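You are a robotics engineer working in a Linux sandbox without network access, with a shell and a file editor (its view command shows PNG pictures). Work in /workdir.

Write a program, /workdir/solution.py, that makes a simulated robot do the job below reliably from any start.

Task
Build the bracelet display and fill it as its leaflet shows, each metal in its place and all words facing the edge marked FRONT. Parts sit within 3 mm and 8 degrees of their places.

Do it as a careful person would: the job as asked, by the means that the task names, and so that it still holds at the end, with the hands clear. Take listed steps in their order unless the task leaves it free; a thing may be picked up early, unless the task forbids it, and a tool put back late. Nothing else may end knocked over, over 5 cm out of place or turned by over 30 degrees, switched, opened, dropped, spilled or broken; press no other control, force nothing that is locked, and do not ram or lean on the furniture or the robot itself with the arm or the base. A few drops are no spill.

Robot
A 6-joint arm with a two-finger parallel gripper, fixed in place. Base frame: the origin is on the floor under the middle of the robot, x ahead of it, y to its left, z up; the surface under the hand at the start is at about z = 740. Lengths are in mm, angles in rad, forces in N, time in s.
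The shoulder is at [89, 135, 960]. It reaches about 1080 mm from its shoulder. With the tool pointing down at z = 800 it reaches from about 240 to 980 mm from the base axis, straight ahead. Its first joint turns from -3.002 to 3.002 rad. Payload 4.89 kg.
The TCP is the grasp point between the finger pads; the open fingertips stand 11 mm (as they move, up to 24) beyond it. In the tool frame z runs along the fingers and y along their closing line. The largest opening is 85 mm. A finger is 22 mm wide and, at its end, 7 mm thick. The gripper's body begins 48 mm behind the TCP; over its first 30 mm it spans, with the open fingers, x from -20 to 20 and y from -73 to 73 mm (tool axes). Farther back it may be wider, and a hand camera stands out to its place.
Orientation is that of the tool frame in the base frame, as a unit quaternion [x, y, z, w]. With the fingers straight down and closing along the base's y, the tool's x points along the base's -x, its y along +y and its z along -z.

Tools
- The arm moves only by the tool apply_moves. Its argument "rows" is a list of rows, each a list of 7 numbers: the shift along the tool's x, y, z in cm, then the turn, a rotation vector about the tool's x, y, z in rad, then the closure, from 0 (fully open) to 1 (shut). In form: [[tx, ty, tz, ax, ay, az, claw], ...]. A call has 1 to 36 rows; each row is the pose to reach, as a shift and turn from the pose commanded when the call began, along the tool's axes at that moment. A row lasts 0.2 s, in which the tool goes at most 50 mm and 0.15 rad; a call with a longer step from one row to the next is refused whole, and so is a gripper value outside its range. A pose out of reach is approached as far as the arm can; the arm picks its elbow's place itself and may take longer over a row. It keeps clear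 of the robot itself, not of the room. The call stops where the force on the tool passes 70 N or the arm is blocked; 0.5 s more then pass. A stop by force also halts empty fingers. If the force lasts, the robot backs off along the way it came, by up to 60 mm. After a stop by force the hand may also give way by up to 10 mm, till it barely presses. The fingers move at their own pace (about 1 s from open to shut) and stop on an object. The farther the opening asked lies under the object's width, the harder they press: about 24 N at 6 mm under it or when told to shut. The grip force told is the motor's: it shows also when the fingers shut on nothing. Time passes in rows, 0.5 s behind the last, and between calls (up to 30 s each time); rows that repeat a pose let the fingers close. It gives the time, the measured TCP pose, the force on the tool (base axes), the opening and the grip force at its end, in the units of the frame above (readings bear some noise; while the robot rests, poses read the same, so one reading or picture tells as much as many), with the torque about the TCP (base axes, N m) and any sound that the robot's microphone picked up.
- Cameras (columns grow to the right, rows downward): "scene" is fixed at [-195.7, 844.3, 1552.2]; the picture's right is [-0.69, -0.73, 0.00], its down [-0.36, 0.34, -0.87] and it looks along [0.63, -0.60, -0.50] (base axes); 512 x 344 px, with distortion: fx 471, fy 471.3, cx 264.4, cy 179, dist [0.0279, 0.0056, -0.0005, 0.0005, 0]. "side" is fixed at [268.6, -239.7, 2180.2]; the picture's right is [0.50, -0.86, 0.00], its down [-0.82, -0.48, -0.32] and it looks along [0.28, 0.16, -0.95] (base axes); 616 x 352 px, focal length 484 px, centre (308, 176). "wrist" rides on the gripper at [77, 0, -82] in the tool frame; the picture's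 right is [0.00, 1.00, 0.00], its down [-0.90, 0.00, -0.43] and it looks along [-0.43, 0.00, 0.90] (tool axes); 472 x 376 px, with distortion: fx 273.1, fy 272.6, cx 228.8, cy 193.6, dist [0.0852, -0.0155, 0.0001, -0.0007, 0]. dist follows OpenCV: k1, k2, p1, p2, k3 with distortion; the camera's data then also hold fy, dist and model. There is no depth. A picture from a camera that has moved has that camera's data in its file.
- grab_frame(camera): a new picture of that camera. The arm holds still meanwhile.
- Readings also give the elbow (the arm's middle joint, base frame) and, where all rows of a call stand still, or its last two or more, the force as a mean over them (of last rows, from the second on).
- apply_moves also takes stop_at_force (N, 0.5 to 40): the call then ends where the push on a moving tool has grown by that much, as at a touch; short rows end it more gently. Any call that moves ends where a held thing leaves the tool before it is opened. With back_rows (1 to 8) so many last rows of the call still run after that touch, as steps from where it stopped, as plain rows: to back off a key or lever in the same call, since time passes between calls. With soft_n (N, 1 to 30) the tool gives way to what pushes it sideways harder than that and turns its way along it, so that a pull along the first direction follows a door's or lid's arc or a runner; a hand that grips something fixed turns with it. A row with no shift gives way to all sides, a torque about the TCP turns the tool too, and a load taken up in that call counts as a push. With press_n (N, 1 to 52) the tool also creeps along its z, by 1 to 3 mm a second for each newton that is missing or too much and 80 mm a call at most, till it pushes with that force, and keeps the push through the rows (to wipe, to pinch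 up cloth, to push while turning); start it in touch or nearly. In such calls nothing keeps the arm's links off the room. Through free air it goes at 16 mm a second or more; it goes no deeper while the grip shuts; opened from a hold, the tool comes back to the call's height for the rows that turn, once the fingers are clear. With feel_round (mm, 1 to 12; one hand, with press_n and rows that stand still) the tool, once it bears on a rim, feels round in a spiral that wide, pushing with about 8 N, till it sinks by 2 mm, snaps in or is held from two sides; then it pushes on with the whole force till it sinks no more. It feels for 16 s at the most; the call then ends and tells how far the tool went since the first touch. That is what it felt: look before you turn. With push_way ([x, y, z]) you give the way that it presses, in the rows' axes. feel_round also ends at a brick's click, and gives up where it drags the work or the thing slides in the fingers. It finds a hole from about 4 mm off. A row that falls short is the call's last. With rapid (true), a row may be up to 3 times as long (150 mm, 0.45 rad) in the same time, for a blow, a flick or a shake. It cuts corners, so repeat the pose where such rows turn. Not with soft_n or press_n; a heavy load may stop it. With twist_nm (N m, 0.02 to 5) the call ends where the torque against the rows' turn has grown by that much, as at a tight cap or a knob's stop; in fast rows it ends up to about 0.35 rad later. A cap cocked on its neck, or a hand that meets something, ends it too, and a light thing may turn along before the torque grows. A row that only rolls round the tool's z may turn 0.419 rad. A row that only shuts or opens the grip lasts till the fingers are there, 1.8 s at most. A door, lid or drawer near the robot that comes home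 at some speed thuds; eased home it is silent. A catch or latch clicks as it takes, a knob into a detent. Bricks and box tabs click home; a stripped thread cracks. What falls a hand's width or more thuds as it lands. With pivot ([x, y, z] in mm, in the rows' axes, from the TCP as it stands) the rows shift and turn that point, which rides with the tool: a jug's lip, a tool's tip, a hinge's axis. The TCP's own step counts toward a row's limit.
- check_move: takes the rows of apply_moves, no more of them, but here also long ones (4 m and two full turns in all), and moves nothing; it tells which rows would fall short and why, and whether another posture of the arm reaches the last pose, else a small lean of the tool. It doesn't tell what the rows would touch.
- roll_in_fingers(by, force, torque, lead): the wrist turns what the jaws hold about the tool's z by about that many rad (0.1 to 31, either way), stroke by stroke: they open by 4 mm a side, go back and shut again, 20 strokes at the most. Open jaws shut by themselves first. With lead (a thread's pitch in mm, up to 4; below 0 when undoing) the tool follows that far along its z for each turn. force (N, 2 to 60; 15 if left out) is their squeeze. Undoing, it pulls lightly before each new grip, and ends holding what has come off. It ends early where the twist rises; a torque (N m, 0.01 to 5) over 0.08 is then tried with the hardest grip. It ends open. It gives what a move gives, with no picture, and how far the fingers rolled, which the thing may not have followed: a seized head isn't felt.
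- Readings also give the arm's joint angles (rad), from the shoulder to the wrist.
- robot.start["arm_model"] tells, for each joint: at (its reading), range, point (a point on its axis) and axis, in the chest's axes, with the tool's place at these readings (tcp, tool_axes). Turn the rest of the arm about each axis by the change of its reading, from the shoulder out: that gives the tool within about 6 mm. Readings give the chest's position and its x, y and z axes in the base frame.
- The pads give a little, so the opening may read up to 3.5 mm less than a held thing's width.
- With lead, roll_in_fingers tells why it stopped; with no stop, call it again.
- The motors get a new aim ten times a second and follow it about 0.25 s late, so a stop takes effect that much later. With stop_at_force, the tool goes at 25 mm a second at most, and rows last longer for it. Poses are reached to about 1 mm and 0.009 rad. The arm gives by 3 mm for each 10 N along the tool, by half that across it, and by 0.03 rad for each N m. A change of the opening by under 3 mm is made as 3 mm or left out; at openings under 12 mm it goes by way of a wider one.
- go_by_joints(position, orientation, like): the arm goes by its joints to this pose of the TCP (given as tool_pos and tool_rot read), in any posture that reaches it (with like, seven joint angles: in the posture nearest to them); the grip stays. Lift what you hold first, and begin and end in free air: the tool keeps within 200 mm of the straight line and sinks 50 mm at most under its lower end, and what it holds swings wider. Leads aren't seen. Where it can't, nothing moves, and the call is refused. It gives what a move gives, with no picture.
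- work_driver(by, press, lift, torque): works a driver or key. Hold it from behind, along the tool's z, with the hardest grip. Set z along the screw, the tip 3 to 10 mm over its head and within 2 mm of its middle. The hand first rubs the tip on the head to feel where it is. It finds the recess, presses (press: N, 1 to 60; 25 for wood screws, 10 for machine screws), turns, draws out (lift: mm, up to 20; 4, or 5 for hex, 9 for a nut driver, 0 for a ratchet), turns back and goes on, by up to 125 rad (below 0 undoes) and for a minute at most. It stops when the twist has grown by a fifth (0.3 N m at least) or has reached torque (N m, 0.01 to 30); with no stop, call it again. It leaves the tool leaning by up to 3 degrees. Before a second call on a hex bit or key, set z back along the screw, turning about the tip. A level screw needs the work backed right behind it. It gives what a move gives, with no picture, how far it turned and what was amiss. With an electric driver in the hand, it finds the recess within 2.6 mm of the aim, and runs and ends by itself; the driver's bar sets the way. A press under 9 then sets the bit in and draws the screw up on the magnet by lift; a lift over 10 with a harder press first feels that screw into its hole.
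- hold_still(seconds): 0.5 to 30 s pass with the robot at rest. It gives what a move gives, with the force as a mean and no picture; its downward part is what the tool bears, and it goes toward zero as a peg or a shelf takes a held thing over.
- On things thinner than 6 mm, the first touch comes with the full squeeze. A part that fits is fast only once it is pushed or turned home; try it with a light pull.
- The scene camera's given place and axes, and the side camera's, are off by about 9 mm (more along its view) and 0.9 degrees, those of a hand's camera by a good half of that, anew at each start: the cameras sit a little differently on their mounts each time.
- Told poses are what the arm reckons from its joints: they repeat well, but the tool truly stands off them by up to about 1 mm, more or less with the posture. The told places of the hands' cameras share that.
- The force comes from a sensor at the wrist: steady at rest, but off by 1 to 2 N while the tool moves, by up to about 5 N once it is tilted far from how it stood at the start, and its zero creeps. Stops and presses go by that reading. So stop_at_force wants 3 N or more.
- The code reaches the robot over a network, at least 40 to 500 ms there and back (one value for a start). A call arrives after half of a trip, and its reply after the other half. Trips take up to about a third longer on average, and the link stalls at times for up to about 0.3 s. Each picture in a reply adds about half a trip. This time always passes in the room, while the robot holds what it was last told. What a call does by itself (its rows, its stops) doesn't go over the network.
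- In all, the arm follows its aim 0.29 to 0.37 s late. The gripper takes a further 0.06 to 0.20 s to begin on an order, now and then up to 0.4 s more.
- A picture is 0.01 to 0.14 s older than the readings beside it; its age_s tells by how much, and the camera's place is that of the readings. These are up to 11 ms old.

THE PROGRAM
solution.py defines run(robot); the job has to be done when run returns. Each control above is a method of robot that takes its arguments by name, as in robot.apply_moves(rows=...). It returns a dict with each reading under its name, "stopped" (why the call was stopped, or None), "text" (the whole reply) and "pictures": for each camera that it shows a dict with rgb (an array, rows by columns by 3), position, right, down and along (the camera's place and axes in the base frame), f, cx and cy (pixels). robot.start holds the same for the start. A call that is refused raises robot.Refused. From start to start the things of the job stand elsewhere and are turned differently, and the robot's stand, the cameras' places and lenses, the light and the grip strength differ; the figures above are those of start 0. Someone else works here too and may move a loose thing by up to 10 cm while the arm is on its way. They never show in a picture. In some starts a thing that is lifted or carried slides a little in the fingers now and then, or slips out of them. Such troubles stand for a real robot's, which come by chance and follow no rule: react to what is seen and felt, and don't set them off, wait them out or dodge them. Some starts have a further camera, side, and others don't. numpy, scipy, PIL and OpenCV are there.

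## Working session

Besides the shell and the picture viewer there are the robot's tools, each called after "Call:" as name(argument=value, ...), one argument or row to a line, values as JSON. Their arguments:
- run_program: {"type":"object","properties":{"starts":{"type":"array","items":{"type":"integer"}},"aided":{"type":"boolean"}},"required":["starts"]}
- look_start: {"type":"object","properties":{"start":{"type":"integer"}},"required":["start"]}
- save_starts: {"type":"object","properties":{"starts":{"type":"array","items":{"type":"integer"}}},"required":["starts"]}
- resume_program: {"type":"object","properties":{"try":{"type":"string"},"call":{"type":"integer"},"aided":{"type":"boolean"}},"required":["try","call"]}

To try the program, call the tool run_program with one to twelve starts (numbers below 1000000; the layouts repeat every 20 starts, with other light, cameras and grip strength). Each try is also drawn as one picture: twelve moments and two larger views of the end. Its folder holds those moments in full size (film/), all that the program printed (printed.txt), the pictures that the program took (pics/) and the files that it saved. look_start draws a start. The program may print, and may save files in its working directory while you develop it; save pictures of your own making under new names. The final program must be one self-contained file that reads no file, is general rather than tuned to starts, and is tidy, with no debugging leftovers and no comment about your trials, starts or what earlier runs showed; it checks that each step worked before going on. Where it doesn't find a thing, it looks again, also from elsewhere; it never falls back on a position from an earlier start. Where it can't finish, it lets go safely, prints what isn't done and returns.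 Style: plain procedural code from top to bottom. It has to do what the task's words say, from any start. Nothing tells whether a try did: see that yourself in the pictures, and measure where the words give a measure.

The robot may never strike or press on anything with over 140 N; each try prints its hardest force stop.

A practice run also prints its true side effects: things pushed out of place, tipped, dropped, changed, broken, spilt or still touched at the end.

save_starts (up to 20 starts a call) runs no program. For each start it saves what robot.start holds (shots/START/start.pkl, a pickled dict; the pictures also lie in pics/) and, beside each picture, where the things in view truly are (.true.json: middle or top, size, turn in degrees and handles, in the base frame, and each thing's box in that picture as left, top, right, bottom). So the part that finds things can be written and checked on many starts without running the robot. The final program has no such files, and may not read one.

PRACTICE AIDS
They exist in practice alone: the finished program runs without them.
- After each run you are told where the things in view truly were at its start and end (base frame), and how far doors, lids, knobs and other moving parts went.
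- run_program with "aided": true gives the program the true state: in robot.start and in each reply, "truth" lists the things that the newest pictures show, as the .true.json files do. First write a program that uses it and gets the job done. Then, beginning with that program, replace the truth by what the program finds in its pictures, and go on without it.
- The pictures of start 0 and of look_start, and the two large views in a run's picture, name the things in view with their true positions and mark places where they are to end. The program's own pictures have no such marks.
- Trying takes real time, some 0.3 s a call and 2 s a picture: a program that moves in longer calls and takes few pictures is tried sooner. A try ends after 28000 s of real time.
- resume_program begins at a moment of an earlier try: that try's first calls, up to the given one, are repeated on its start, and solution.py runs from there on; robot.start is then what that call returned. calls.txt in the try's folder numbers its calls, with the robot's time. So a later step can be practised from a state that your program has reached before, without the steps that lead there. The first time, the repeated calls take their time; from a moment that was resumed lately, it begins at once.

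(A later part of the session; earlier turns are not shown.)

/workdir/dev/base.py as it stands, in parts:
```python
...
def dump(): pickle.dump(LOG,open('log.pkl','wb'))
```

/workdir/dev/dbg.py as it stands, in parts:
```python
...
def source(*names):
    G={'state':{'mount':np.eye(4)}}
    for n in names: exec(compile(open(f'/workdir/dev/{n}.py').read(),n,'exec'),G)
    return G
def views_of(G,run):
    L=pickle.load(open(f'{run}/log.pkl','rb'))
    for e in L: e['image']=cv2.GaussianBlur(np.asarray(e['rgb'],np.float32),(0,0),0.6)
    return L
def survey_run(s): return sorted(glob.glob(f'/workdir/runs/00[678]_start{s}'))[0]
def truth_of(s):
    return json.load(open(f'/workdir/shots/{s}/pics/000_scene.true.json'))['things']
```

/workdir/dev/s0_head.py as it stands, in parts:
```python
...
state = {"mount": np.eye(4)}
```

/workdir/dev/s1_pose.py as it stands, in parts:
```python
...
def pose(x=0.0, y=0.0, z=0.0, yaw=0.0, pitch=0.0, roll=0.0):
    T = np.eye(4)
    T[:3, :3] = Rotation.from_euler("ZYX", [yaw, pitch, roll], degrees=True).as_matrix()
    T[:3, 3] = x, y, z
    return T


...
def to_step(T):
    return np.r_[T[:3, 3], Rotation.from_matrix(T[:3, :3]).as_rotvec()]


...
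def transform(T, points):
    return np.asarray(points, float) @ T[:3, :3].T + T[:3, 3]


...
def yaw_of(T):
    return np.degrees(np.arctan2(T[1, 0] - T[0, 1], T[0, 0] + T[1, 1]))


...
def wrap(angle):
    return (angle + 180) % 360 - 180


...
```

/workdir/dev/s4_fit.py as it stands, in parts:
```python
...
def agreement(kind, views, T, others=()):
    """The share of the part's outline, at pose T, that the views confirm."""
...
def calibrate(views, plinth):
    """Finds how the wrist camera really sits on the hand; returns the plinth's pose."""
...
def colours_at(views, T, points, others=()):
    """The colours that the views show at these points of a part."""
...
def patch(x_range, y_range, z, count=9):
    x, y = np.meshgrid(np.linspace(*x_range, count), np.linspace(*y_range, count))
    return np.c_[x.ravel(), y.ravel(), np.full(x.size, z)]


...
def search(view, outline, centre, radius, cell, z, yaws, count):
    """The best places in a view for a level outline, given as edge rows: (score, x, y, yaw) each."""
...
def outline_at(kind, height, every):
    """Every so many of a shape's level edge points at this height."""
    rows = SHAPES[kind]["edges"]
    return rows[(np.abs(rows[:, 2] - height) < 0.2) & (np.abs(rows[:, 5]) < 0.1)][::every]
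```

View /workdir/pics/a.png

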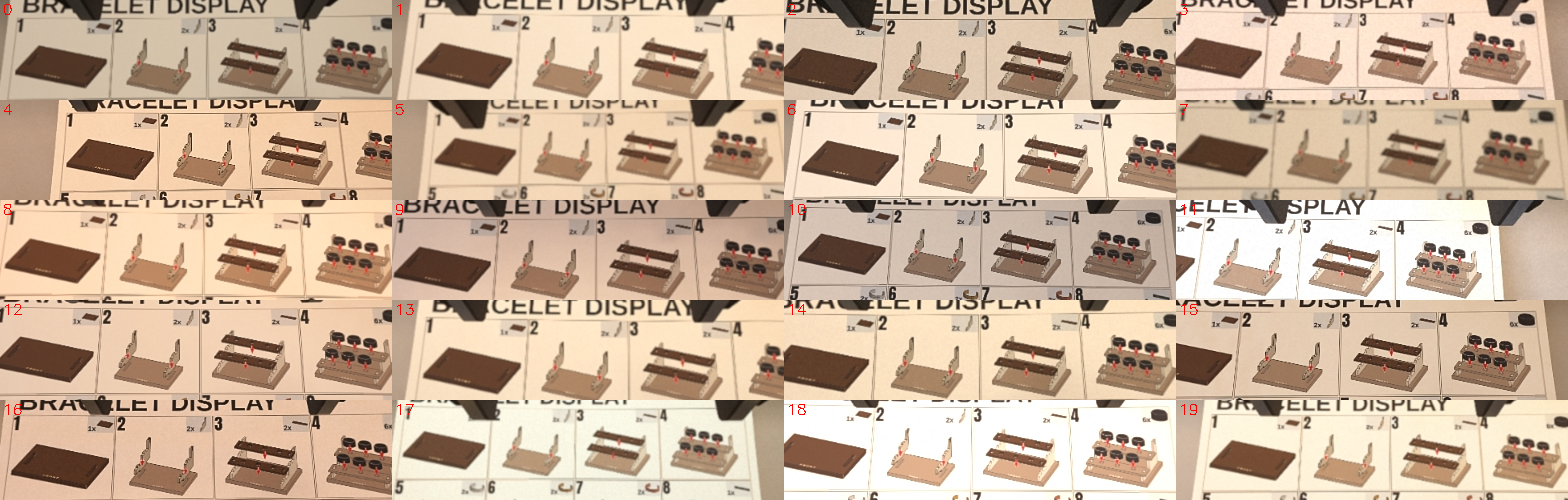

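```bash
cd /workdir; ls; ls dev; ls runs; cat dev/build.sh
```

```text
dev
pics
runs
shots
solution.py
start0
base.py
build.sh
dbg.py
geo.py
hook.py
id2.py
id3.pkl
id3.py
id4.py
ident.py
mont.py
s0_head.py
s1_pose.py
s2_shape.py
s3_vision.py
s4_fit.py
s5_move.py
t_leaf.py
t_plinth.py
x_survey.py
002_start1
003_start0
004_start0
005_start0
006_start1
007_start0
007_start10
007_start2
007_start3
007_start4
007_start5
007_start6
007_start7
007_start8
007_start9
008_start11
008_start12
008_start13
008_start14
008_start15
008_start16
008_start17
008_start18
008_start19
#!/bin/bash
# usage: build.sh [extra files]   (default: the task files)
cd /workdir/dev
cat s0_head.py s1_pose.py s2_shape.py s3_vision.py s4_fit.py s5_move.py "$@" > ../solution.py
python3 -m py_compile ../solution.py && rm -rf ../__pycache__ && wc -l ../solution.py
```

```bash
cd /workdir/dev; cat s0_head.py s1_pose.py s2_shape.py s3_vision.py
```

```text
"""Builds the bracelet display and fills it as its leaflet shows.

Lengths are in mm and angles in degrees unless a name says otherwise; poses are 4 x 4 matrices.
The display's frame is the plinth's: x to the right as seen from FRONT, y to the back, z up.
"""
import cv2
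import numpy as np
from scipy.spatial.transform import Rotation

TABLE = 740.0
BOARD_HEIGHT = 8.0
STEP_THICKNESS = 9.0
SIDE_X = 113.0
PEG_X = (-68.0, 0.0, 68.0)

state = {"mount": np.eye(4)}


# ---------------------------------------------------------------- poses

def pose(x=0.0, y=0.0, z=0.0, yaw=0.0, pitch=0.0, roll=0.0):
    T = np.eye(4)
    T[:3, :3] = Rotation.from_euler("ZYX", [yaw, pitch, roll], degrees=True).as_matrix()
    T[:3, 3] = x, y, z
    return T


def from_step(step):
    """The pose for a shift (mm) followed by a rotation vector (rad)."""
    T = np.eye(4)
    T[:3, :3] = Rotation.from_rotvec(step[3:]).as_matrix()
    T[:3, 3] = step[:3]
    return T


def to_step(T):
    return np.r_[T[:3, 3], Rotation.from_matrix(T[:3, :3]).as_rotvec()]


def inverse(T):
    return np.linalg.inv(T)


def transform(T, points):
    return np.asarray(points, float) @ T[:3, :3].T + T[:3, 3]


def shifted(T, x=0.0, y=0.0, z=0.0):
    """T, moved along the base's axes."""
    return pose(x, y, z) @ T


def yaw_of(T):
    return np.degrees(np.arctan2(T[1, 0] - T[0, 1], T[0, 0] + T[1, 1]))


def tilt_of(T):
    return np.degrees(np.arccos(np.clip(T[2, 2], -1, 1)))


def levelled(T):
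    return pose(*T[:3, 3], yaw_of(T))


def wrap(angle):
    return (angle + 180) % 360 - 180


def apart(A, B):
    """Distance and angle between two poses."""
    step = to_step(inverse(A) @ B)
    return np.linalg.norm(step[:3]), np.degrees(np.linalg.norm(step[3:]))


# ---------------------------------------------------------------- shapes
# A shape is a set of points on a part's edges and a set of boxes that fill the part.
# An edge point is a row of: place, direction, the two faces' normals, the two faces' extents.

def edge(start, end, normal_a, normal_b, across_a, across_b, spacing):
    start, end = np.array(start, float), np.array(end, float)
    length = np.linalg.norm(end - start)
    count = max(2, int(round(length / spacing)))
    margin = min(1.5 / length, 0.3)
    places = start + np.linspace(margin, 1 - margin, count)[:, None] * (end - start)
    rest = np.r_[(end - start) / length, normal_a, normal_b, across_a, across_b]
    return np.c_[places, np.tile(rest, (count, 1))]


def box_edges(low, high, spacing, without=()):
    """The edges of a box, but for those that border on a face in `without`, such as "-z"."""
    corners, axes, rows = np.array([low, high], float), np.eye(3), []
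    size = corners[1] - corners[0]
    for along, a, b in ((0, 1, 2), (1, 0, 2), (2, 0, 1)):
        for i in (0, 1):
            for j in (0, 1):
                if "-+"[i] + "xyz"[a] in without or "-+"[j] + "xyz"[b] in without:
                    continue
                start = axes[along] * corners[0] + axes[a] * corners[i] + axes[b] * corners[j]
                normal_a, normal_b = axes[a] * (2 * i - 1), axes[b] * (2 * j - 1)
                rows.append(edge(start, start + axes[along] * size, normal_a, normal_b,
                                 -normal_b * size[b], -normal_a * size[a], spacing))
    return np.vstack(rows)


def hole_edges(x, y, z, half_x, half_y, depth, spacing):
    """The rim of a rectangular hole in a top face."""
    centre, rows = np.array([x, y, z], float), []
    for out, along in (([half_x, 0, 0], [0, half_y, 0]), ([0, half_y, 0], [half_x, 0, 0])):
        for side in (np.array(out, float), -np.array(out, float)):
            normal = -side / np.linalg.norm(side)
            rows.append(edge(centre + side - along, centre + side + along, [0, 0, 1], normal,
                             -20 * normal, [0, 0, -depth], spacing))
    return np.vstack(rows)


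def oval_edges(a, b, z, angles, faces):
    """Points on an oval. `faces` holds two normals and two extents as (outward, upward) pairs."""
    c, s, zero = np.cos(np.radians(angles)), np.sin(np.radians(angles)), np.zeros(len(angles))
    out = np.c_[b * c, a * s, zero] / np.hypot(b * c, a * s)[:, None]
    vectors = [out * outward + [0, 0, upward] for outward, upward in faces]
    return np.hstack([np.c_[a * c, b * s, zero + z], np.cross([0, 0, 1], out)] + vectors)


def make_shape(edges, boxes):
    return {"edges": np.vstack(edges), "boxes": np.array(boxes, float).reshape(-1, 2, 3)}


def plate_edges(outline, half, spacing):
    """The edges of a plate across x whose outline, as (y, z) pairs, runs anticlockwise."""
    corners = np.array([[0, y, z] for y, z in outline], float)
    ways = np.roll(corners, -1, 0) - corners
    normals = np.cross(ways, [1, 0, 0]) / np.linalg.norm(ways, axis=1)[:, None]
    across, rows = np.array([half, 0, 0]), []
    for i, corner in enumerate(corners):
        for side in (across, -across):
            rows.append(edge(corner + side, corner + side + ways[i], side / half, normals[i],
                             -12 * normals[i], -2 * side, spacing))
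        if np.cross(ways[i - 1], ways[i])[0] > 0:
            rows.append(edge(corner - across, corner + across, normals[i - 1], normals[i],
                             -ways[i - 1], ways[i], spacing / 2))
    return np.vstack(rows)


def plinth_shape():
    body = [-135, -95, 0], [135, 95, 18]
    slots = [hole_edges(x, 0, 18, 5.6, 40.7, 13, 3.0) for x in (-SIDE_X, SIDE_X)]
    return make_shape([box_edges(*body, 6.0), *slots], [body])


def board_shape():
    body = [-135, -140, 0], [135, 140, BOARD_HEIGHT]
    return make_shape([box_edges(*body, 8.0)], [body])


def side_shape():
    """Its origin is in the middle of the shoulder that rests on the plinth."""
    outline = [(-87.5, 0), (87.5, 0), (87.5, 114.8), (77, 114.8), (77, 97), (72.2, 97), (72.2, 114.8),
               (61.6, 114.8), (61.6, 62), (32.4, 62), (32.4, 69.8), (12.6, 69.8), (12.6, 62), (-8.5, 62),
               (-8.5, 26), (-47.6, 26), (-47.6, 33.8), (-67.4, 33.8), (-67.4, 26), (-87.5, 26)]
    blocks = [(-87.5, 87.5, 26), (-8.5, 87.5, 62), (61.6, 87.5, 97), (61.6, 72.2, 114.8),
              (77, 87.5, 114.8), (-67.4, -47.6, 33.8), (12.6, 32.4, 69.8)]
    boxes = [([-5, front, 0], [5, back, top]) for front, back, top in blocks]
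    return make_shape([plate_edges(outline, 5.1, 3.0)], boxes + [([-5, -40, -13], [5, 40, 0])])


def step_shape():
    plank = [-127.9, -26.9, 0], [127.9, 26.9, STEP_THICKNESS]
    pegs = [([x - 8, -3.7, STEP_THICKNESS], [x + 8, 3.7, 16.3]) for x in PEG_X]
    holes = [hole_edges(x, 0, STEP_THICKNESS, 5.7, 10.5, 9, 2.0) for x in (-SIDE_X, SIDE_X)]
    return make_shape([box_edges(*plank, 5.0), *holes, *[box_edges(*peg, 1.5) for peg in pegs]], [plank, *pegs])


def sign_shape():
    """Its words are on the face towards -y."""
    body = [-127.9, -1.9, 0], [127.9, 1.9, 44]
    return make_shape([box_edges(*body, 3.0)], [body])


def former_shape():
    angles, a, b, bevel = np.arange(0, 360, 5.0), 26.9, 19.8, (0.87, 0.49)
    rims = [oval_edges(a, b, 0, angles, [(1, 0), (0, -1), (0, 22), (-20, 0)]),
            oval_edges(a, b, 21.8, angles, [(1, 0), bevel, (0, -22), (-10, 18)]),
            oval_edges(a - 2.4, b - 2.4, 26, angles, [(0, 1), bevel, (-20, 0), (10, -18)])]
    return make_shape(rims, [([-x, -y, 0], [x, y, 24]) for x, y in ((25.5, 6), (19, 14), (9, 18.5))])


def cuff_shape():
    """Its gap is towards +y, its words towards -y."""
    angles, rims = np.linspace(122, 418, 60), []
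    for a, b, outward in ((30.8, 23.3, 1), (28.8, 21.3, -1)):
        rims.append(oval_edges(a, b, 15, angles, [(0, 1), (outward, 0), (-20 * outward, 0), (0, -15)]))
        rims.append(oval_edges(a, b, 0, angles[::2], [(0, -1), (outward, 0), (-20 * outward, 0), (0, 15)]))
    return make_shape(rims, [])


SHAPES = {"plinth": plinth_shape(), "board": board_shape(), "side": side_shape(), "step": step_shape(),
          "sign": sign_shape(), "former": former_shape(), "cuff": cuff_shape()}


# ---------------------------------------------------------------- pictures

def make_view(picture, tool=None, opening=None):
    """A picture with its camera; `tool` and `opening` are given for the wrist camera."""
    told = np.eye(4)
    axes = np.array([picture["right"], picture["down"], picture["along"]], float).T
    told[:3, :3] = Rotation.from_matrix(axes).as_matrix()
    told[:3, 3] = picture["position"]
    image = cv2.GaussianBlur(np.asarray(picture["rgb"], np.float32), (0, 0), 0.6)
    return {"image": image, "told": told, "tool": tool, "opening": opening,
            "focal": np.array([picture["f"], picture.get("fy", picture["f"])], float),
            "centre": np.array([picture["cx"], picture["cy"]], float),
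            "dist": np.array(picture.get("dist", np.zeros(5)), float)}


def camera_of(view):
    return view["told"] if view["tool"] is None else view["told"] @ state["mount"]


def project(view, points):
    """Pixels of points in the base frame, and whether each lies in the picture."""
    local = transform(inverse(camera_of(view)), points)
    depth = np.maximum(local[..., 2], 1.0)
    x, y = local[..., 0] / depth, local[..., 1] / depth
    k1, k2, p1, p2, k3 = view["dist"]
    r2 = np.minimum(x * x + y * y, 2.0)
    radial = 1 + r2 * (k1 + r2 * (k2 + r2 * k3))
    bent = np.stack([x * radial + 2 * p1 * x * y + p2 * (r2 + 2 * x * x),
                     y * radial + p1 * (r2 + 2 * y * y) + 2 * p2 * x * y], -1)
    pixels = bent * view["focal"] + view["centre"]
    height, width = view["image"].shape[:2]
    inside = (local[..., 2] > 20) & (pixels > 3).all(-1) & (pixels < [width - 4, height - 4]).all(-1)
    return pixels, inside


def sample(image, pixels):
    """The image's values at an array of pixels."""
    flat = pixels.reshape(-1, 2).astype(np.float32)
    padded = np.resize(flat, (len(flat) // 1024 + 1, 1024, 2))
    values = cv2.remap(image, padded, None, cv2.INTER_LINEAR, borderMode=cv2.BORDER_REPLICATE)
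    return values.reshape(-1, *image.shape[2:])[:len(flat)].reshape(pixels.shape[:-1] + image.shape[2:])


def fingertip(opening):
    """How far the fingertips stand beyond the TCP at this opening."""
    return np.sqrt(57.15 ** 2 - (opening / 2 - 5.5) ** 2) - 32.6


def gripper_boxes(opening):
    """Boxes that hold the fingers and their linkage, in the tool frame."""
    inner, tip = opening / 2, fingertip(opening)
    finger = np.array([[[-12.5, inner - 1.0, tip - 40], [12.5, inner + 9.0, tip + 1.5]],
                       [[-9.0, inner, tip - 40], [9.0, inner + 15.0, tip - 4.0]],
                       [[-15.0, inner - 1.0, tip - 62], [15.0, inner + 30.0, tip - 33.0]],
                       [[-21.0, max(inner - 22.0, 0), -80], [21.0, 75.0, tip - 46.0]]])
    other = finger.copy()
    other[:, :, 1] = -finger[:, ::-1, 1]
    return np.concatenate([finger, other])


def hidden(eye, points, T, boxes, shrink):
    """Which points lie behind, or in, the boxes at pose T as seen from the eye."""
    back = inverse(T)
    eye = transform(back, eye)
    rays = (transform(back, points) - eye)[:, None, :] + 1e-9
    low, high = (boxes[:, 0] + shrink - eye) / rays, (boxes[:, 1] - shrink - eye) / rays
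    enter, leave = np.minimum(low, high).max(-1), np.maximum(low, high).min(-1)
    return ((enter < leave) & (enter < 1) & (leave > 0)).any(1)


def blocked(view, points, others):
    """Which points the gripper or the other parts, as (shape, pose) pairs, hide in this view."""
    eye, result = camera_of(view)[:3, 3], np.zeros(len(points), bool)
    if view["tool"] is not None:
        result |= hidden(eye, points, view["tool"], gripper_boxes(view["opening"]), 0.0)
    for shape, T in others:
        if len(shape["boxes"]):
            result |= hidden(eye, points, T, shape["boxes"], 0.3)
    return result


def visible_edges(view, shape, T, others=()):
    """The shape's edge points in sight: their rows, pixels, normals in the picture and weights."""
    rows = shape["edges"]
    points = transform(T, rows[:, :3])
    pixels, inside = project(view, points)
    to_eye = transform(inverse(T), camera_of(view)[:3, 3]) - rows[:, :3]
    facing = np.c_[(rows[:, 6:9] * to_eye).sum(1) > 0, (rows[:, 9:12] * to_eye).sum(1) > 0]
    keep = np.flatnonzero(inside & facing.any(1))
    keep = keep[~blocked(view, points[keep], [(shape, T), *others])]
    rows, pixels, facing = rows[keep], pixels[keep], facing[keep]
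    along = project(view, transform(T, rows[:, :3] + rows[:, 3:6]))[0] - pixels
    scale = np.linalg.norm(along, axis=1) + 1e-9
    normals = np.c_[-along[:, 1], along[:, 0]] / scale[:, None]
    weights = np.clip(scale * np.linalg.norm(to_eye[keep], axis=1) / view["focal"][0] * 1.5, 0, 1)
    for face in (0, 1):
        far = project(view, transform(T, rows[:, :3] + rows[:, 12 + 3 * face:15 + 3 * face]))[0]
        narrow = facing[:, face] & (np.abs(((far - pixels) * normals).sum(1)) < 3)
        weights = np.where(narrow, 0.3 * weights, weights)
    return rows, pixels, normals, weights


def contrast_across(image, pixels, normals, offsets):
    """How strongly the colour changes along each normal, at these offsets from each pixel."""
    places = pixels[..., None, :] + normals[..., None, :] * offsets[:, None]
    across = normals[..., None, :]
    along = across[..., ::-1] * [1, -1]
    ahead = sample(image, places + 0.8 * across + 0.7 * along) + sample(image, places + 0.8 * across - 0.7 * along)
    behind = sample(image, places - 0.8 * across + 0.7 * along) + sample(image, places - 0.8 * across - 0.7 * along)
    return np.linalg.norm(ahead - behind, axis=-1) / 2, (ahead + behind).mean(-1) / 4


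def nearest_edges(view, pixels, normals, reach):
    """For each pixel the way along its normal to the likeliest edge, and that edge's clearness."""
    offsets = np.arange(-reach - 0.5, reach + 0.6, 0.5)
    change, level = contrast_across(view["image"], pixels, normals, offsets)
    left, middle, right = change[:, :-2], change[:, 1:-1], change[:, 2:]
    strength = middle / (level[:, 1:-1] + 30)
    clearness = strength ** 2 / (strength ** 2 + 0.08 ** 2) * ((middle >= left) & (middle > right))
    best = (clearness * strength ** 0.3 * np.exp(-(offsets[1:-1] / reach) ** 2 * 1.5)).argmax(1)
    at = np.arange(len(pixels)), best
    bend = np.minimum(left[at] - 2 * middle[at] + right[at], -1e-6)
    return offsets[1:-1][best] + np.clip(0.25 * (left[at] - right[at]) / bend, -0.5, 0.5), clearness[at]


def edge_equations(view, shape, T, others, reach):
    """Misses in pixels with their weights, and their slopes by the part's and the camera's pose."""
    rows, pixels, normals, weights = visible_edges(view, shape, T, others)
    if not len(rows):
        return np.zeros(0), np.zeros(0), np.zeros(0), np.zeros((0, 6)), np.zeros((0, 6))
    miss, clearness = nearest_edges(view, pixels, normals, reach)
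    to_camera = inverse(camera_of(view)) @ T
    local = transform(to_camera, rows[:, :3])
    slope = np.c_[normals, -(normals * local[:, :2]).sum(1) / local[:, 2]] * view["focal"][0] / local[:, 2:]
    in_part = slope @ to_camera[:3, :3]
    trust = clearness / (1 + (miss / max(0.35 * reach, 0.6)) ** 2) ** 2
    return (miss, weights, trust, np.c_[in_part, np.cross(rows[:, :3], in_part)],
            -np.c_[slope, np.cross(local, slope)])
```

```bash
cd /workdir/dev; cat s4_fit.py s5_move.py x_survey.py hook.py dbg.py t_leaf.py mont.py
```

```text
# ---------------------------------------------------------------- fitting shapes to pictures

def leeway(x, y, z, about_x, about_y, about_z):
    """How far a part is expected to be off a guess, in its own frame (mm and degrees)."""
    return np.r_[x, y, z, np.radians([about_x, about_y, about_z])]


LYING = leeway(10, 10, 0.15, 0.05, 0.05, 10)
LOOSE = leeway(10, 10, 3, 4, 4, 10)


def fit(kind, views, guess, spread, others=(), reaches=(6, 4, 3, 2, 2), anchor=None):
    """The pose that lays the part's edges on the edges in the views, and the share that lie so."""
    T, stiffness = guess.copy(), np.diag(0.3 / spread ** 2)
    anchor = guess if anchor is None else anchor
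    for reach in reaches:
        matrix, vector = stiffness.copy(), stiffness @ to_step(inverse(T) @ anchor)
        for view in views:
            miss, weights, trust, slopes, _ = edge_equations(view, SHAPES[kind], T, others, reach)
            matrix += slopes.T @ (slopes * (weights * trust)[:, None])
            vector += slopes.T @ (weights * trust * miss)
        T = T @ from_step(np.linalg.solve(matrix, vector))
    return T, agreement(kind, views, T, others)


def agreement(kind, views, T, others=()):
    """The share of the part's outline, at pose T, that the views confirm."""
    found, total = 0.0, 0.0
    for view in views:
        _, weights, trust, _, _ = edge_equations(view, SHAPES[kind], T, others, 2.5)
        found, total = found + weights @ trust, total + weights.sum()
    return found / max(total, 25.0)


def calibrate(views, plinth):
    """Finds how the wrist camera really sits on the hand; returns the plinth's pose."""
    prior = np.diag(0.3 / np.r_[leeway(30, 30, 0.5, 0.05, 0.05, 10), leeway(5, 5, 7, 0.7, 0.7, 0.7)] ** 2)
    T = plinth.copy()
    for reach in (14, 12, 10, 8, 6, 5, 4, 3, 2, 2, 2):
        matrix, vector = prior.copy(), prior @ np.r_[to_step(inverse(T) @ plinth), -to_step(state["mount"])]
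        for view in views:
            miss, weights, trust, by_part, by_camera = edge_equations(view, SHAPES["plinth"], T, (), reach)
            slopes = np.c_[by_part, by_camera]
            matrix += slopes.T @ (slopes * (weights * trust)[:, None])
            vector += slopes.T @ (weights * trust * miss)
        step = np.linalg.solve(matrix, vector)
        T, state["mount"] = T @ from_step(step[:6]), state["mount"] @ from_step(step[6:])
    return T


def colours_at(views, T, points, others=()):
    """The colours that the views show at these points of a part."""
    places, colours = transform(T, points), [np.zeros((0, 3))]
    for view in views:
        pixels, inside = project(view, places)
        colours.append(sample(view["image"], pixels)[inside & ~blocked(view, places, others)])
    return np.vstack(colours)


def patch(x_range, y_range, z, count=9):
    x, y = np.meshgrid(np.linspace(*x_range, count), np.linspace(*y_range, count))
    return np.c_[x.ravel(), y.ravel(), np.full(x.size, z)]


# ---------------------------------------------------------------- searching the table

def gripper_mask(view):
    mask = np.zeros(view["image"].shape[:2], np.uint8)
    if view["tool"] is not None:
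        for box in gripper_boxes(view["opening"]):
            corners = [[box[i, 0], box[j, 1], box[k, 2]] for i in (0, 1) for j in (0, 1) for k in (0, 1)]
            pixels = project(view, transform(view["tool"], corners))[0]
            cv2.fillConvexPoly(mask, cv2.convexHull(np.int32(np.clip(pixels, -9999, 9999))), 1)
    return mask.astype(np.float32)


def edge_maps(view, centre, radius, cell, z):
    """The picture as seen from above at height z, as one map of edges for each 15 degrees."""
    ticks = np.arange(-radius, radius, cell)
    x, y = np.meshgrid(centre[0] + ticks, centre[1] + ticks)
    pixels, inside = project(view, np.stack([x, y, np.full(x.shape, z)], -1))
    seen = cv2.erode(np.uint8(inside & (sample(gripper_mask(view), pixels) < 0.5)), np.ones((3, 3))) > 0
    image = cv2.GaussianBlur(sample(view["image"], pixels), (0, 0), 0.6)
    level = image.mean(-1, keepdims=True) + 30
    dx, dy = (cv2.Sobel(image, -1, *order) / 4 / level for order in ((1, 0), (0, 1)))
    xx, xy, yy = (cv2.blur((a * b).sum(-1), (2, 2)) for a, b in ((dx, dx), (dx, dy), (dy, dy)))
    maps = []
    for angle in np.radians(np.arange(0, 360, 30)):
        aligned = np.maximum((xx - yy) * np.cos(angle) + 2 * xy * np.sin(angle), 0) / (xx + yy + 1e-9)
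        response = np.float32((xx + yy) / (xx + yy + 0.08 ** 2) * aligned ** 3)
        maps.append(np.where(seen, cv2.blur(cv2.dilate(response, np.ones((2, 2)), anchor=(0, 0)), (3, 3)), 0.2))
    return np.float32(maps), x, y


def search(view, outline, centre, radius, cell, z, yaws, count):
    """The best places in a view for a level outline, given as edge rows: (score, x, y, yaw) each."""
    pad = int(np.linalg.norm(outline[:, :2], axis=1).max() / cell) + 2
    maps, x, y = edge_maps(view, centre, radius + pad * cell, cell, z)
    size = len(x) - 2 * pad
    best, best_yaw = np.zeros((size, size), np.float32), np.zeros((size, size))
    across = np.degrees(np.arctan2(outline[:, 4], outline[:, 3])) + 90
    for yaw in yaws:
        cells = np.rint(transform(pose(yaw=yaw), outline[:, :3])[:, :2] / cell).astype(int) + pad
        score = np.zeros((size, size), np.float32)
        for (column, row), direction in zip(cells, np.rint((across + yaw) / 15).astype(int) % 12):
            score += maps[direction, row:row + size, column:column + size]
        best_yaw[score > best] = yaw
        best = np.maximum(best, score)
    window = np.ones((int(24 / cell) | 1,) * 2)
    rows, columns = np.nonzero(best >= cv2.dilate(best, window))
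    order = np.argsort(-best[rows, columns])[:count]
    return [(best[r, c] / len(outline), x[r + pad, c + pad], y[r + pad, c + pad], best_yaw[r, c])
            for r, c in zip(rows[order], columns[order])]


def outline_at(kind, height, every):
    """Every so many of a shape's level edge points at this height."""
    rows = SHAPES[kind]["edges"]
    return rows[(np.abs(rows[:, 2] - height) < 0.2) & (np.abs(rows[:, 5]) < 0.1)][::every]


# ---------------------------------------------------------------- moving
# The hand frame is the tool frame turned upright: z up, y along the closing line, the camera at -x.

UPRIGHT = np.diag([-1.0, 1.0, -1.0, 1.0])
CAMERA_IN_HAND = np.array([-77.0, 0.0, 80.0])
ROLL_LIMIT = 168.0


def note(reply):
    """Keeps the readings of a reply."""
    tool = np.eye(4)
    tool[:3, :3] = Rotation.from_quat(reply["tool_rot"]).as_matrix()
    tool[:3, 3] = reply["tool_pos"]
    state.update(hand=tool @ UPRIGHT, opening=reply["grip_width"], force=np.array(reply["force"], float),
                 squeeze=reply["finger_force"], stopped=reply["stopped"])


def wrist_of(hand):
    return transform(hand, [0, 0, 242]) - [60, 0, 960]


def heading(hand):
    """The yaw at which the last joint is in the middle of its range, for a hand at this place."""
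    x, y, _ = wrist_of(hand)
    return np.degrees(np.arctan2(y, x) - np.arcsin(min(133 / np.hypot(x, y), 1)))


def roll_of(hand):
    return wrap(yaw_of(hand) - heading(hand))


def stretch(hand):
    """How far the pose lies beyond the arm's reach; below zero it is within."""
    x, y, z = wrist_of(hand)
    return np.hypot(np.sqrt(max(x * x + y * y - 133 ** 2, 0)) - 100, z) - 812


def within_reach(hand):
    """The pose itself, or the nearest one towards the robot that the arm can take."""
    while stretch(hand) > 0:
        hand = shifted(hand, *(-5 * hand[:2, 3] / np.linalg.norm(hand[:2, 3])))
    roll = roll_of(hand)
    return hand @ pose(yaw=np.clip(roll, -ROLL_LIMIT, ROLL_LIMIT) - roll)


def between(start, end, share):
    """A pose on the straight way, turned so that the last joint stays in its range."""
    leans = [to_step(inverse(levelled(T)) @ T) for T in (start, end)]
    lean = from_step(leans[0] + share * (leans[1] - leans[0]))
    place = start[:3, 3] + share * (end[:3, 3] - start[:3, 3])
    turn = roll_of(end) - roll_of(start) + wrap(heading(end) - heading(start))
    return pose(*place, yaw_of(start) + share * turn) @ lean


def send(robot, poses, **options):
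    """Drives the hand through these poses, one row each."""
    back = inverse(state["hand"] @ UPRIGHT)
    steps = [to_step(back @ T @ UPRIGHT) for T in poses]
    rows = [[*map(float, step[:3] / 10), *map(float, step[3:]), state["claw"]] for step in steps]
    note(robot.apply_moves(rows=rows, **options))


def move(robot, goal, pace=45.0, **options):
    """Moves the hand straight to a pose, starting and ending gently; tells whether nothing stopped it."""
    for _ in range(4):
        start = state["hand"]
        way = np.linalg.norm(goal[:3, 3] - start[:3, 3])
        turn = 8 * apart(start, between(start, goal, 1 / 8))[1]
        count = int(np.ceil(1.6 * max(way / pace, turn / 7.5, 0.1)))
        shares = 0.5 - 0.5 * np.cos(np.pi * np.arange(1, count + 1) / count)
        if count > 36:
            shares = np.minimum(np.arange(1, 37) * 1.6 / count, 1)
        send(robot, [between(start, goal, share) for share in shares], **options)
        if state["stopped"] or shares[-1] == 1:
            break
    return not state["stopped"]


def grip(robot, opening):
    state["claw"] = float(np.clip(1 - opening / 85.3, 0, 1))
    send(robot, [state["hand"]])


def look(robot):
    """A new view from the wrist camera."""
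    view = make_view(robot.grab_frame(camera="wrist")["pictures"]["wrist"], np.eye(4), state["opening"])
    view["tool"] = view["told"] @ state["tool_in_camera"]
    return view


def viewpoint(target, yaw, distance, lean=0.0):
    """The hand pose from which the camera has a point in clear view at this distance."""
    hand = pose(yaw=yaw, pitch=-lean)
    sight = hand[:3, :3] @ pose(pitch=-14)[:3, :3] @ [0, 0, -distance]
    return within_reach(shifted(hand, *(np.asarray(target) - sight - transform(hand, CAMERA_IN_HAND))))


def run(robot):
    note(robot.start); state['claw']=0.0
    first=make_view(robot.start['pictures']['wrist'],state['hand']@UPRIGHT,85)
    state['tool_in_camera']=inverse(first['told'])@first['tool']
    _,x,y,yaw=search(make_view(robot.start['pictures']['scene']),outline_at('plinth',18,3),(450,0),800,4,758,np.arange(0,180,3),3)[0]
    c=np.array([x,y,758]); az=np.degrees(np.arctan2(y,x))
    move(robot,viewpoint(c,az,350)); v=look(robot)
    _,x,y,yaw=search(v,outline_at('plinth',18,3),c,150,3,758,np.arange(0,180,2),3)[0]
    c=np.array([x,y,758]); az=np.degrees(np.arctan2(y,x)); F=pose(*c,az)
    for (dx,dy,r,d,lean) in [(0,-60,0,300,25),(0,0,-120,270,0),(0,0,90,270,0),(0,290,0,370,0),(60,330,-30,300,0),(0,-290,0,370,0),(-60,-360,25,320,0),(90,-360,-25,320,0)]:
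        move(robot,viewpoint(transform(F,[dx,dy,0]),az+r,d,lean)); look(robot)
    t=[t for t in robot.start['truth'] if t['name']=='stepped side'] if isinstance(robot.start['truth'],list) else [t for t in robot.start['truth']['things'] if t['name']=='stepped side']
    a=round(t[0]['yaw']/45)*45
    move(robot,viewpoint(transform(pose(*c,a),[260,0,130]),a,260,45)); look(robot)
    print(state['stopped'])

# ---- dev hook
import pickle, time as _time
_LOG=[]; _look=look; _run=run
def look(robot):
    v=_look(robot); e={k:x for k,x in v.items() if k!='image'}; e['rgb']=robot._pic['rgb']; e['truth']=robot._truth
    import sys; f=sys._getframe(1); e['by']=f.f_code.co_name+'<'+f.f_back.f_code.co_name
    e['state']=pickle.loads(pickle.dumps({k:x for k,x in state.items() if k not in ('views','survey')})); e['n']=robot._n; _LOG.append(e)
    e['i']=len(_LOG)-1
    return v
class _R:
    def __init__(s,r): s._r=r; s.start=r.start; s.Refused=r.Refused; s._n=0; s._truth=None; s._calls=open('trace.txt','w')
    def __getattr__(s,n):
        def f(**k):
            o=getattr(s._r,n)(**k); s._n+=1
            if n=='grab_frame': s._pic=o['pictures'][k['camera']]; s._truth=o.get('truth'); print(s._n,'look',len(_LOG),file=s._calls)
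            elif 'tool_pos' in o:
                import sys; fr=sys._getframe(1); names=[]
                while fr and len(names)<4: names.append(fr.f_code.co_name); fr=fr.f_back
                extra={a:b for a,b in o.items() if a not in ('text','time','tool_pos','tool_rot','force','moment','grip_width','finger_force','joint angles','elbow','chest position','chest axes','pictures','truth',"joints allow a turn about the tool's z of") and b}
                print(s._n,'<'.join(names[1:]),len(k.get('rows',[])),{a:b for a,b in k.items() if a!='rows'} or '',o['time'],o['tool_pos'],o['force'],o['moment'],o['grip_width'],o['finger_force'],extra or '',file=s._calls)
            s._calls.flush()
            return o
        return f
def run(robot):
    t=_time.process_time()
    try: _run(_R(robot))
    finally:
        pickle.dump(_LOG,open('log.pkl','wb')); pickle.dump({k:x for k,x in state.items() if k not in ('views','survey')},open('state.pkl','wb')); print('cpu',round(_time.process_time()-t))
import pickle,sys,json,glob,os
import numpy as np,cv2
np.set_printoptions(precision=2,suppress=True,linewidth=170)
def overlay(G,view,items,sc=2,grip=False,miss=False,rot=True):
    im=cv2.resize(np.clip(view['image'],0,255).astype(np.uint8)[:,:,::-1],None,fx=sc,fy=sc,interpolation=cv2.INTER_CUBIC)
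    for i,(sh,T) in enumerate(items):
        rows,px,n,w=G['visible_edges'](view,sh,T,[x for j,x in enumerate(items) if j!=i])
        for p,ww in zip(px,w): cv2.circle(im,tuple(int(v) for v in np.round(((p+.5)*sc-.5)*8)),6,(0,255,0) if ww>.5 else (255,255,0),-1,cv2.LINE_AA,3)
    if grip:
        for b in G['gripper_boxes'](view['opening']):
            c=np.array([[b[i,0],b[j,1],b[k,2]] for i in (0,1) for j in (0,1) for k in (0,1)])
            p=G['project'](view,G['transform'](view['tool'],c))[0]
            cv2.polylines(im,[cv2.convexHull(np.int32((p+.5)*sc))],True,(0,0,255),1)
    return im[::-1,::-1].copy() if rot else im
def grid(ims,cols,f):
    ims=list(ims); h=max(i.shape[0] for i in ims); w=max(i.shape[1] for i in ims)
    ims=[cv2.copyMakeBorder(i,0,h-i.shape[0],0,w-i.shape[1],0) for i in ims]
    while len(ims)%cols: ims.append(np.zeros_like(ims[0]))
    cv2.imwrite(f,np.vstack([np.hstack(ims[i:i+cols]) for i in range(0,len(ims),cols)]))
def source(*names):
    G={'state':{'mount':np.eye(4)}}
    for n in names: exec(compile(open(f'/workdir/dev/{n}.py').read(),n,'exec'),G)
    return G
def views_of(G,run):
    L=pickle.load(open(f'{run}/log.pkl','rb'))
    for e in L: e['image']=cv2.GaussianBlur(np.asarray(e['rgb'],np.float32),(0,0),0.6)
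    return L
def survey_run(s): return sorted(glob.glob(f'/workdir/runs/00[678]_start{s}'))[0]
def truth_of(s):
    return json.load(open(f'/workdir/shots/{s}/pics/000_scene.true.json'))['things']
from dbg import *
G=source('s0_head','s1_pose','s2_shape','s3_vision','s4_fit'); globals().update({k:v for k,v in G.items() if not k.startswith('__')})
ims=[]
for s in range(20):
    v=views_of(G,survey_run(s))[-1]; im=v['rgb'][::-1,::-1,::-1][115:215,40:432].copy(); cv2.putText(im,str(s),(2,14),0,.5,(0,0,255)); ims.append(im)
grid(ims,4,'../pics/a.png')
import sys,cv2,numpy as np,glob
out=sys.argv[1]; cols=int(sys.argv[2]); sc=float(sys.argv[3]); rot=sys.argv[4]=='r'
ims=[]
for f in sys.argv[5:]:
    im=cv2.imread(f)
    if rot: im=im[::-1,::-1].copy()
    if ims: im=cv2.resize(im,ims[0].shape[1::-1],interpolation=cv2.INTER_CUBIC)
    else: im=cv2.resize(im,None,fx=sc,fy=sc,interpolation=cv2.INTER_CUBIC)
    cv2.putText(im,f.split('/')[-1][:-4],(5,18),0,0.55,(0,255,255),1); ims.append(im)
while len(ims)%cols: ims.append(np.zeros_like(ims[0]))
cv2.imwrite(out,np.vstack([np.hstack(ims[i:i+cols]) for i in range(0,len(ims),cols)]))
```

```bash
cd /workdir/dev; sed -i 's/\[115:215,40:432\]/[190:310,40:432]/' t_leaf.py; python3 t_leaf.py
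```

```text
(no output)
```

View /workdir/pics/a.png

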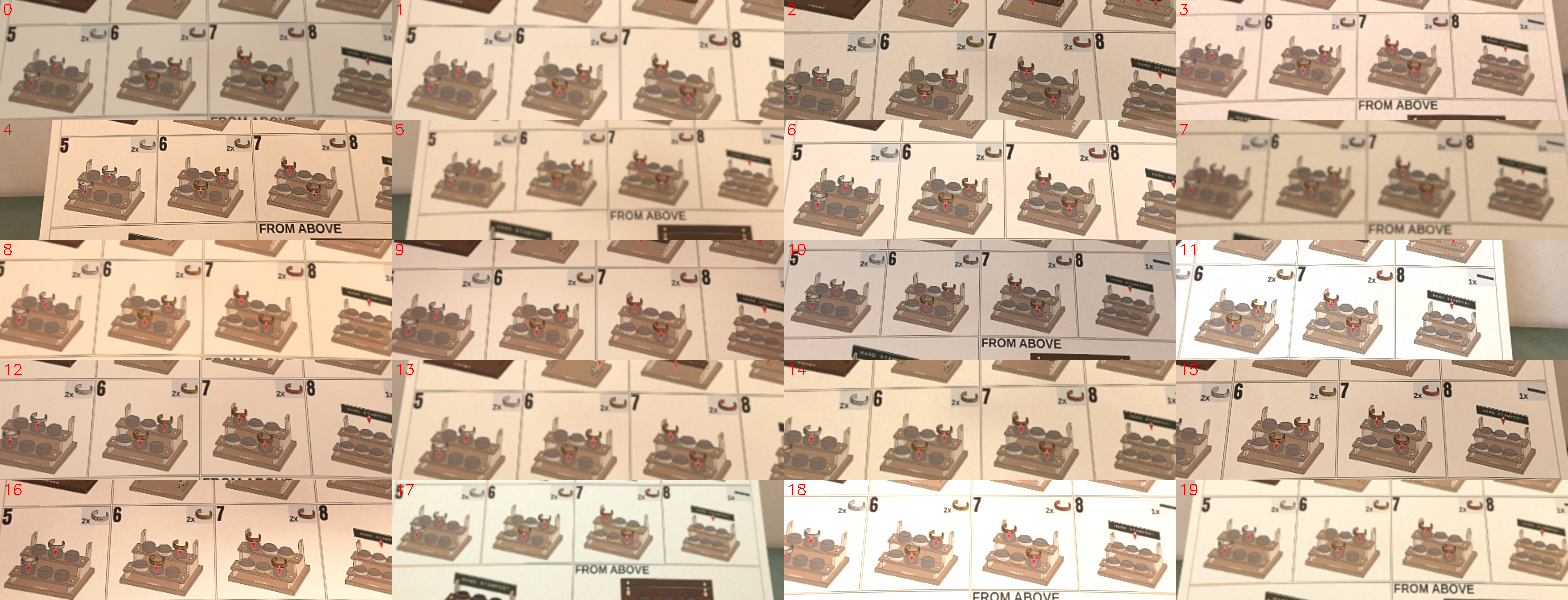

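```bash
cd /workdir/dev
cat > t_cal.py <<'E'
from dbg import *
import time
G=source('s0_head','s1_pose','s2_shape','s3_vision','s4_fit'); globals().update({k:v for k,v in G.items() if not k.startswith('__')})
out={}
for s in range(20):
    V=views_of(G,survey_run(s)); state['mount']=np.eye(4); t0=time.time()
    tr=[t for t in truth_of(s) if 'plinth' in t['name']][0]
    if s==0: print(tr)
    c=transform(V[0]['told'],[0,0,0]); 
    _,x,y,yaw=search(V[0],outline_at('plinth',18,3),tr['middle'][:2] if 'middle' in tr else tr['top'][:2],150,3,758,np.arange(0,180,2),3)[0]
    T=calibrate(V[:4],pose(x,y,740,yaw))
    T=calibrate(V[:4],T)
    a=agreement('plinth',V[:4],T)
    # front
    lv=[colours_at(V[:4],T,patch((-22,22),(sg*80,sg*90),18,15)).mean(1) for sg in (-1,1)]
    sd=[l.std() for l in lv]; mean=[l.mean() for l in lv]
    if mean[1]>mean[0]: T=T@pose(yaw=180)
    m=to_step(state['mount']); m[3:]=np.degrees(m[3:])
    p=tr.get('middle',tr.get('top'))
    print(s,T[:3,3]-p,round(wrap(yaw_of(T)-tr['yaw']),1),round(a,2),m,np.array(sd),np.array(mean),round(time.time()-t0,1))
    out[s]=(T,state['mount'].copy())
pickle.dump(out,open('cal.pkl','wb'))
E
python3 t_cal.py
```

```text
{'name': 'display plinth', 'centre': [667.0, -17.0, 749.0], 'size': [270.0, 190.0, 18.0], 'yaw': -169.0, 'tilt': 0, 'foot_top_z': [740.0, 758.0], 'box': [222, 181, 329, 242]}Traceback (most recent call last):
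  File "/workdir/dev/t_cal.py", line 10, in <module>
    _,x,y,yaw=search(V[0],outline_at('plinth',18,3),tr['middle'][:2] if 'middle' in tr else tr['top'][:2],150,3,758,np.arange(0,180,2),3)[0]
                                                                                            ~~^^^^^^^
KeyError: 'top'
```

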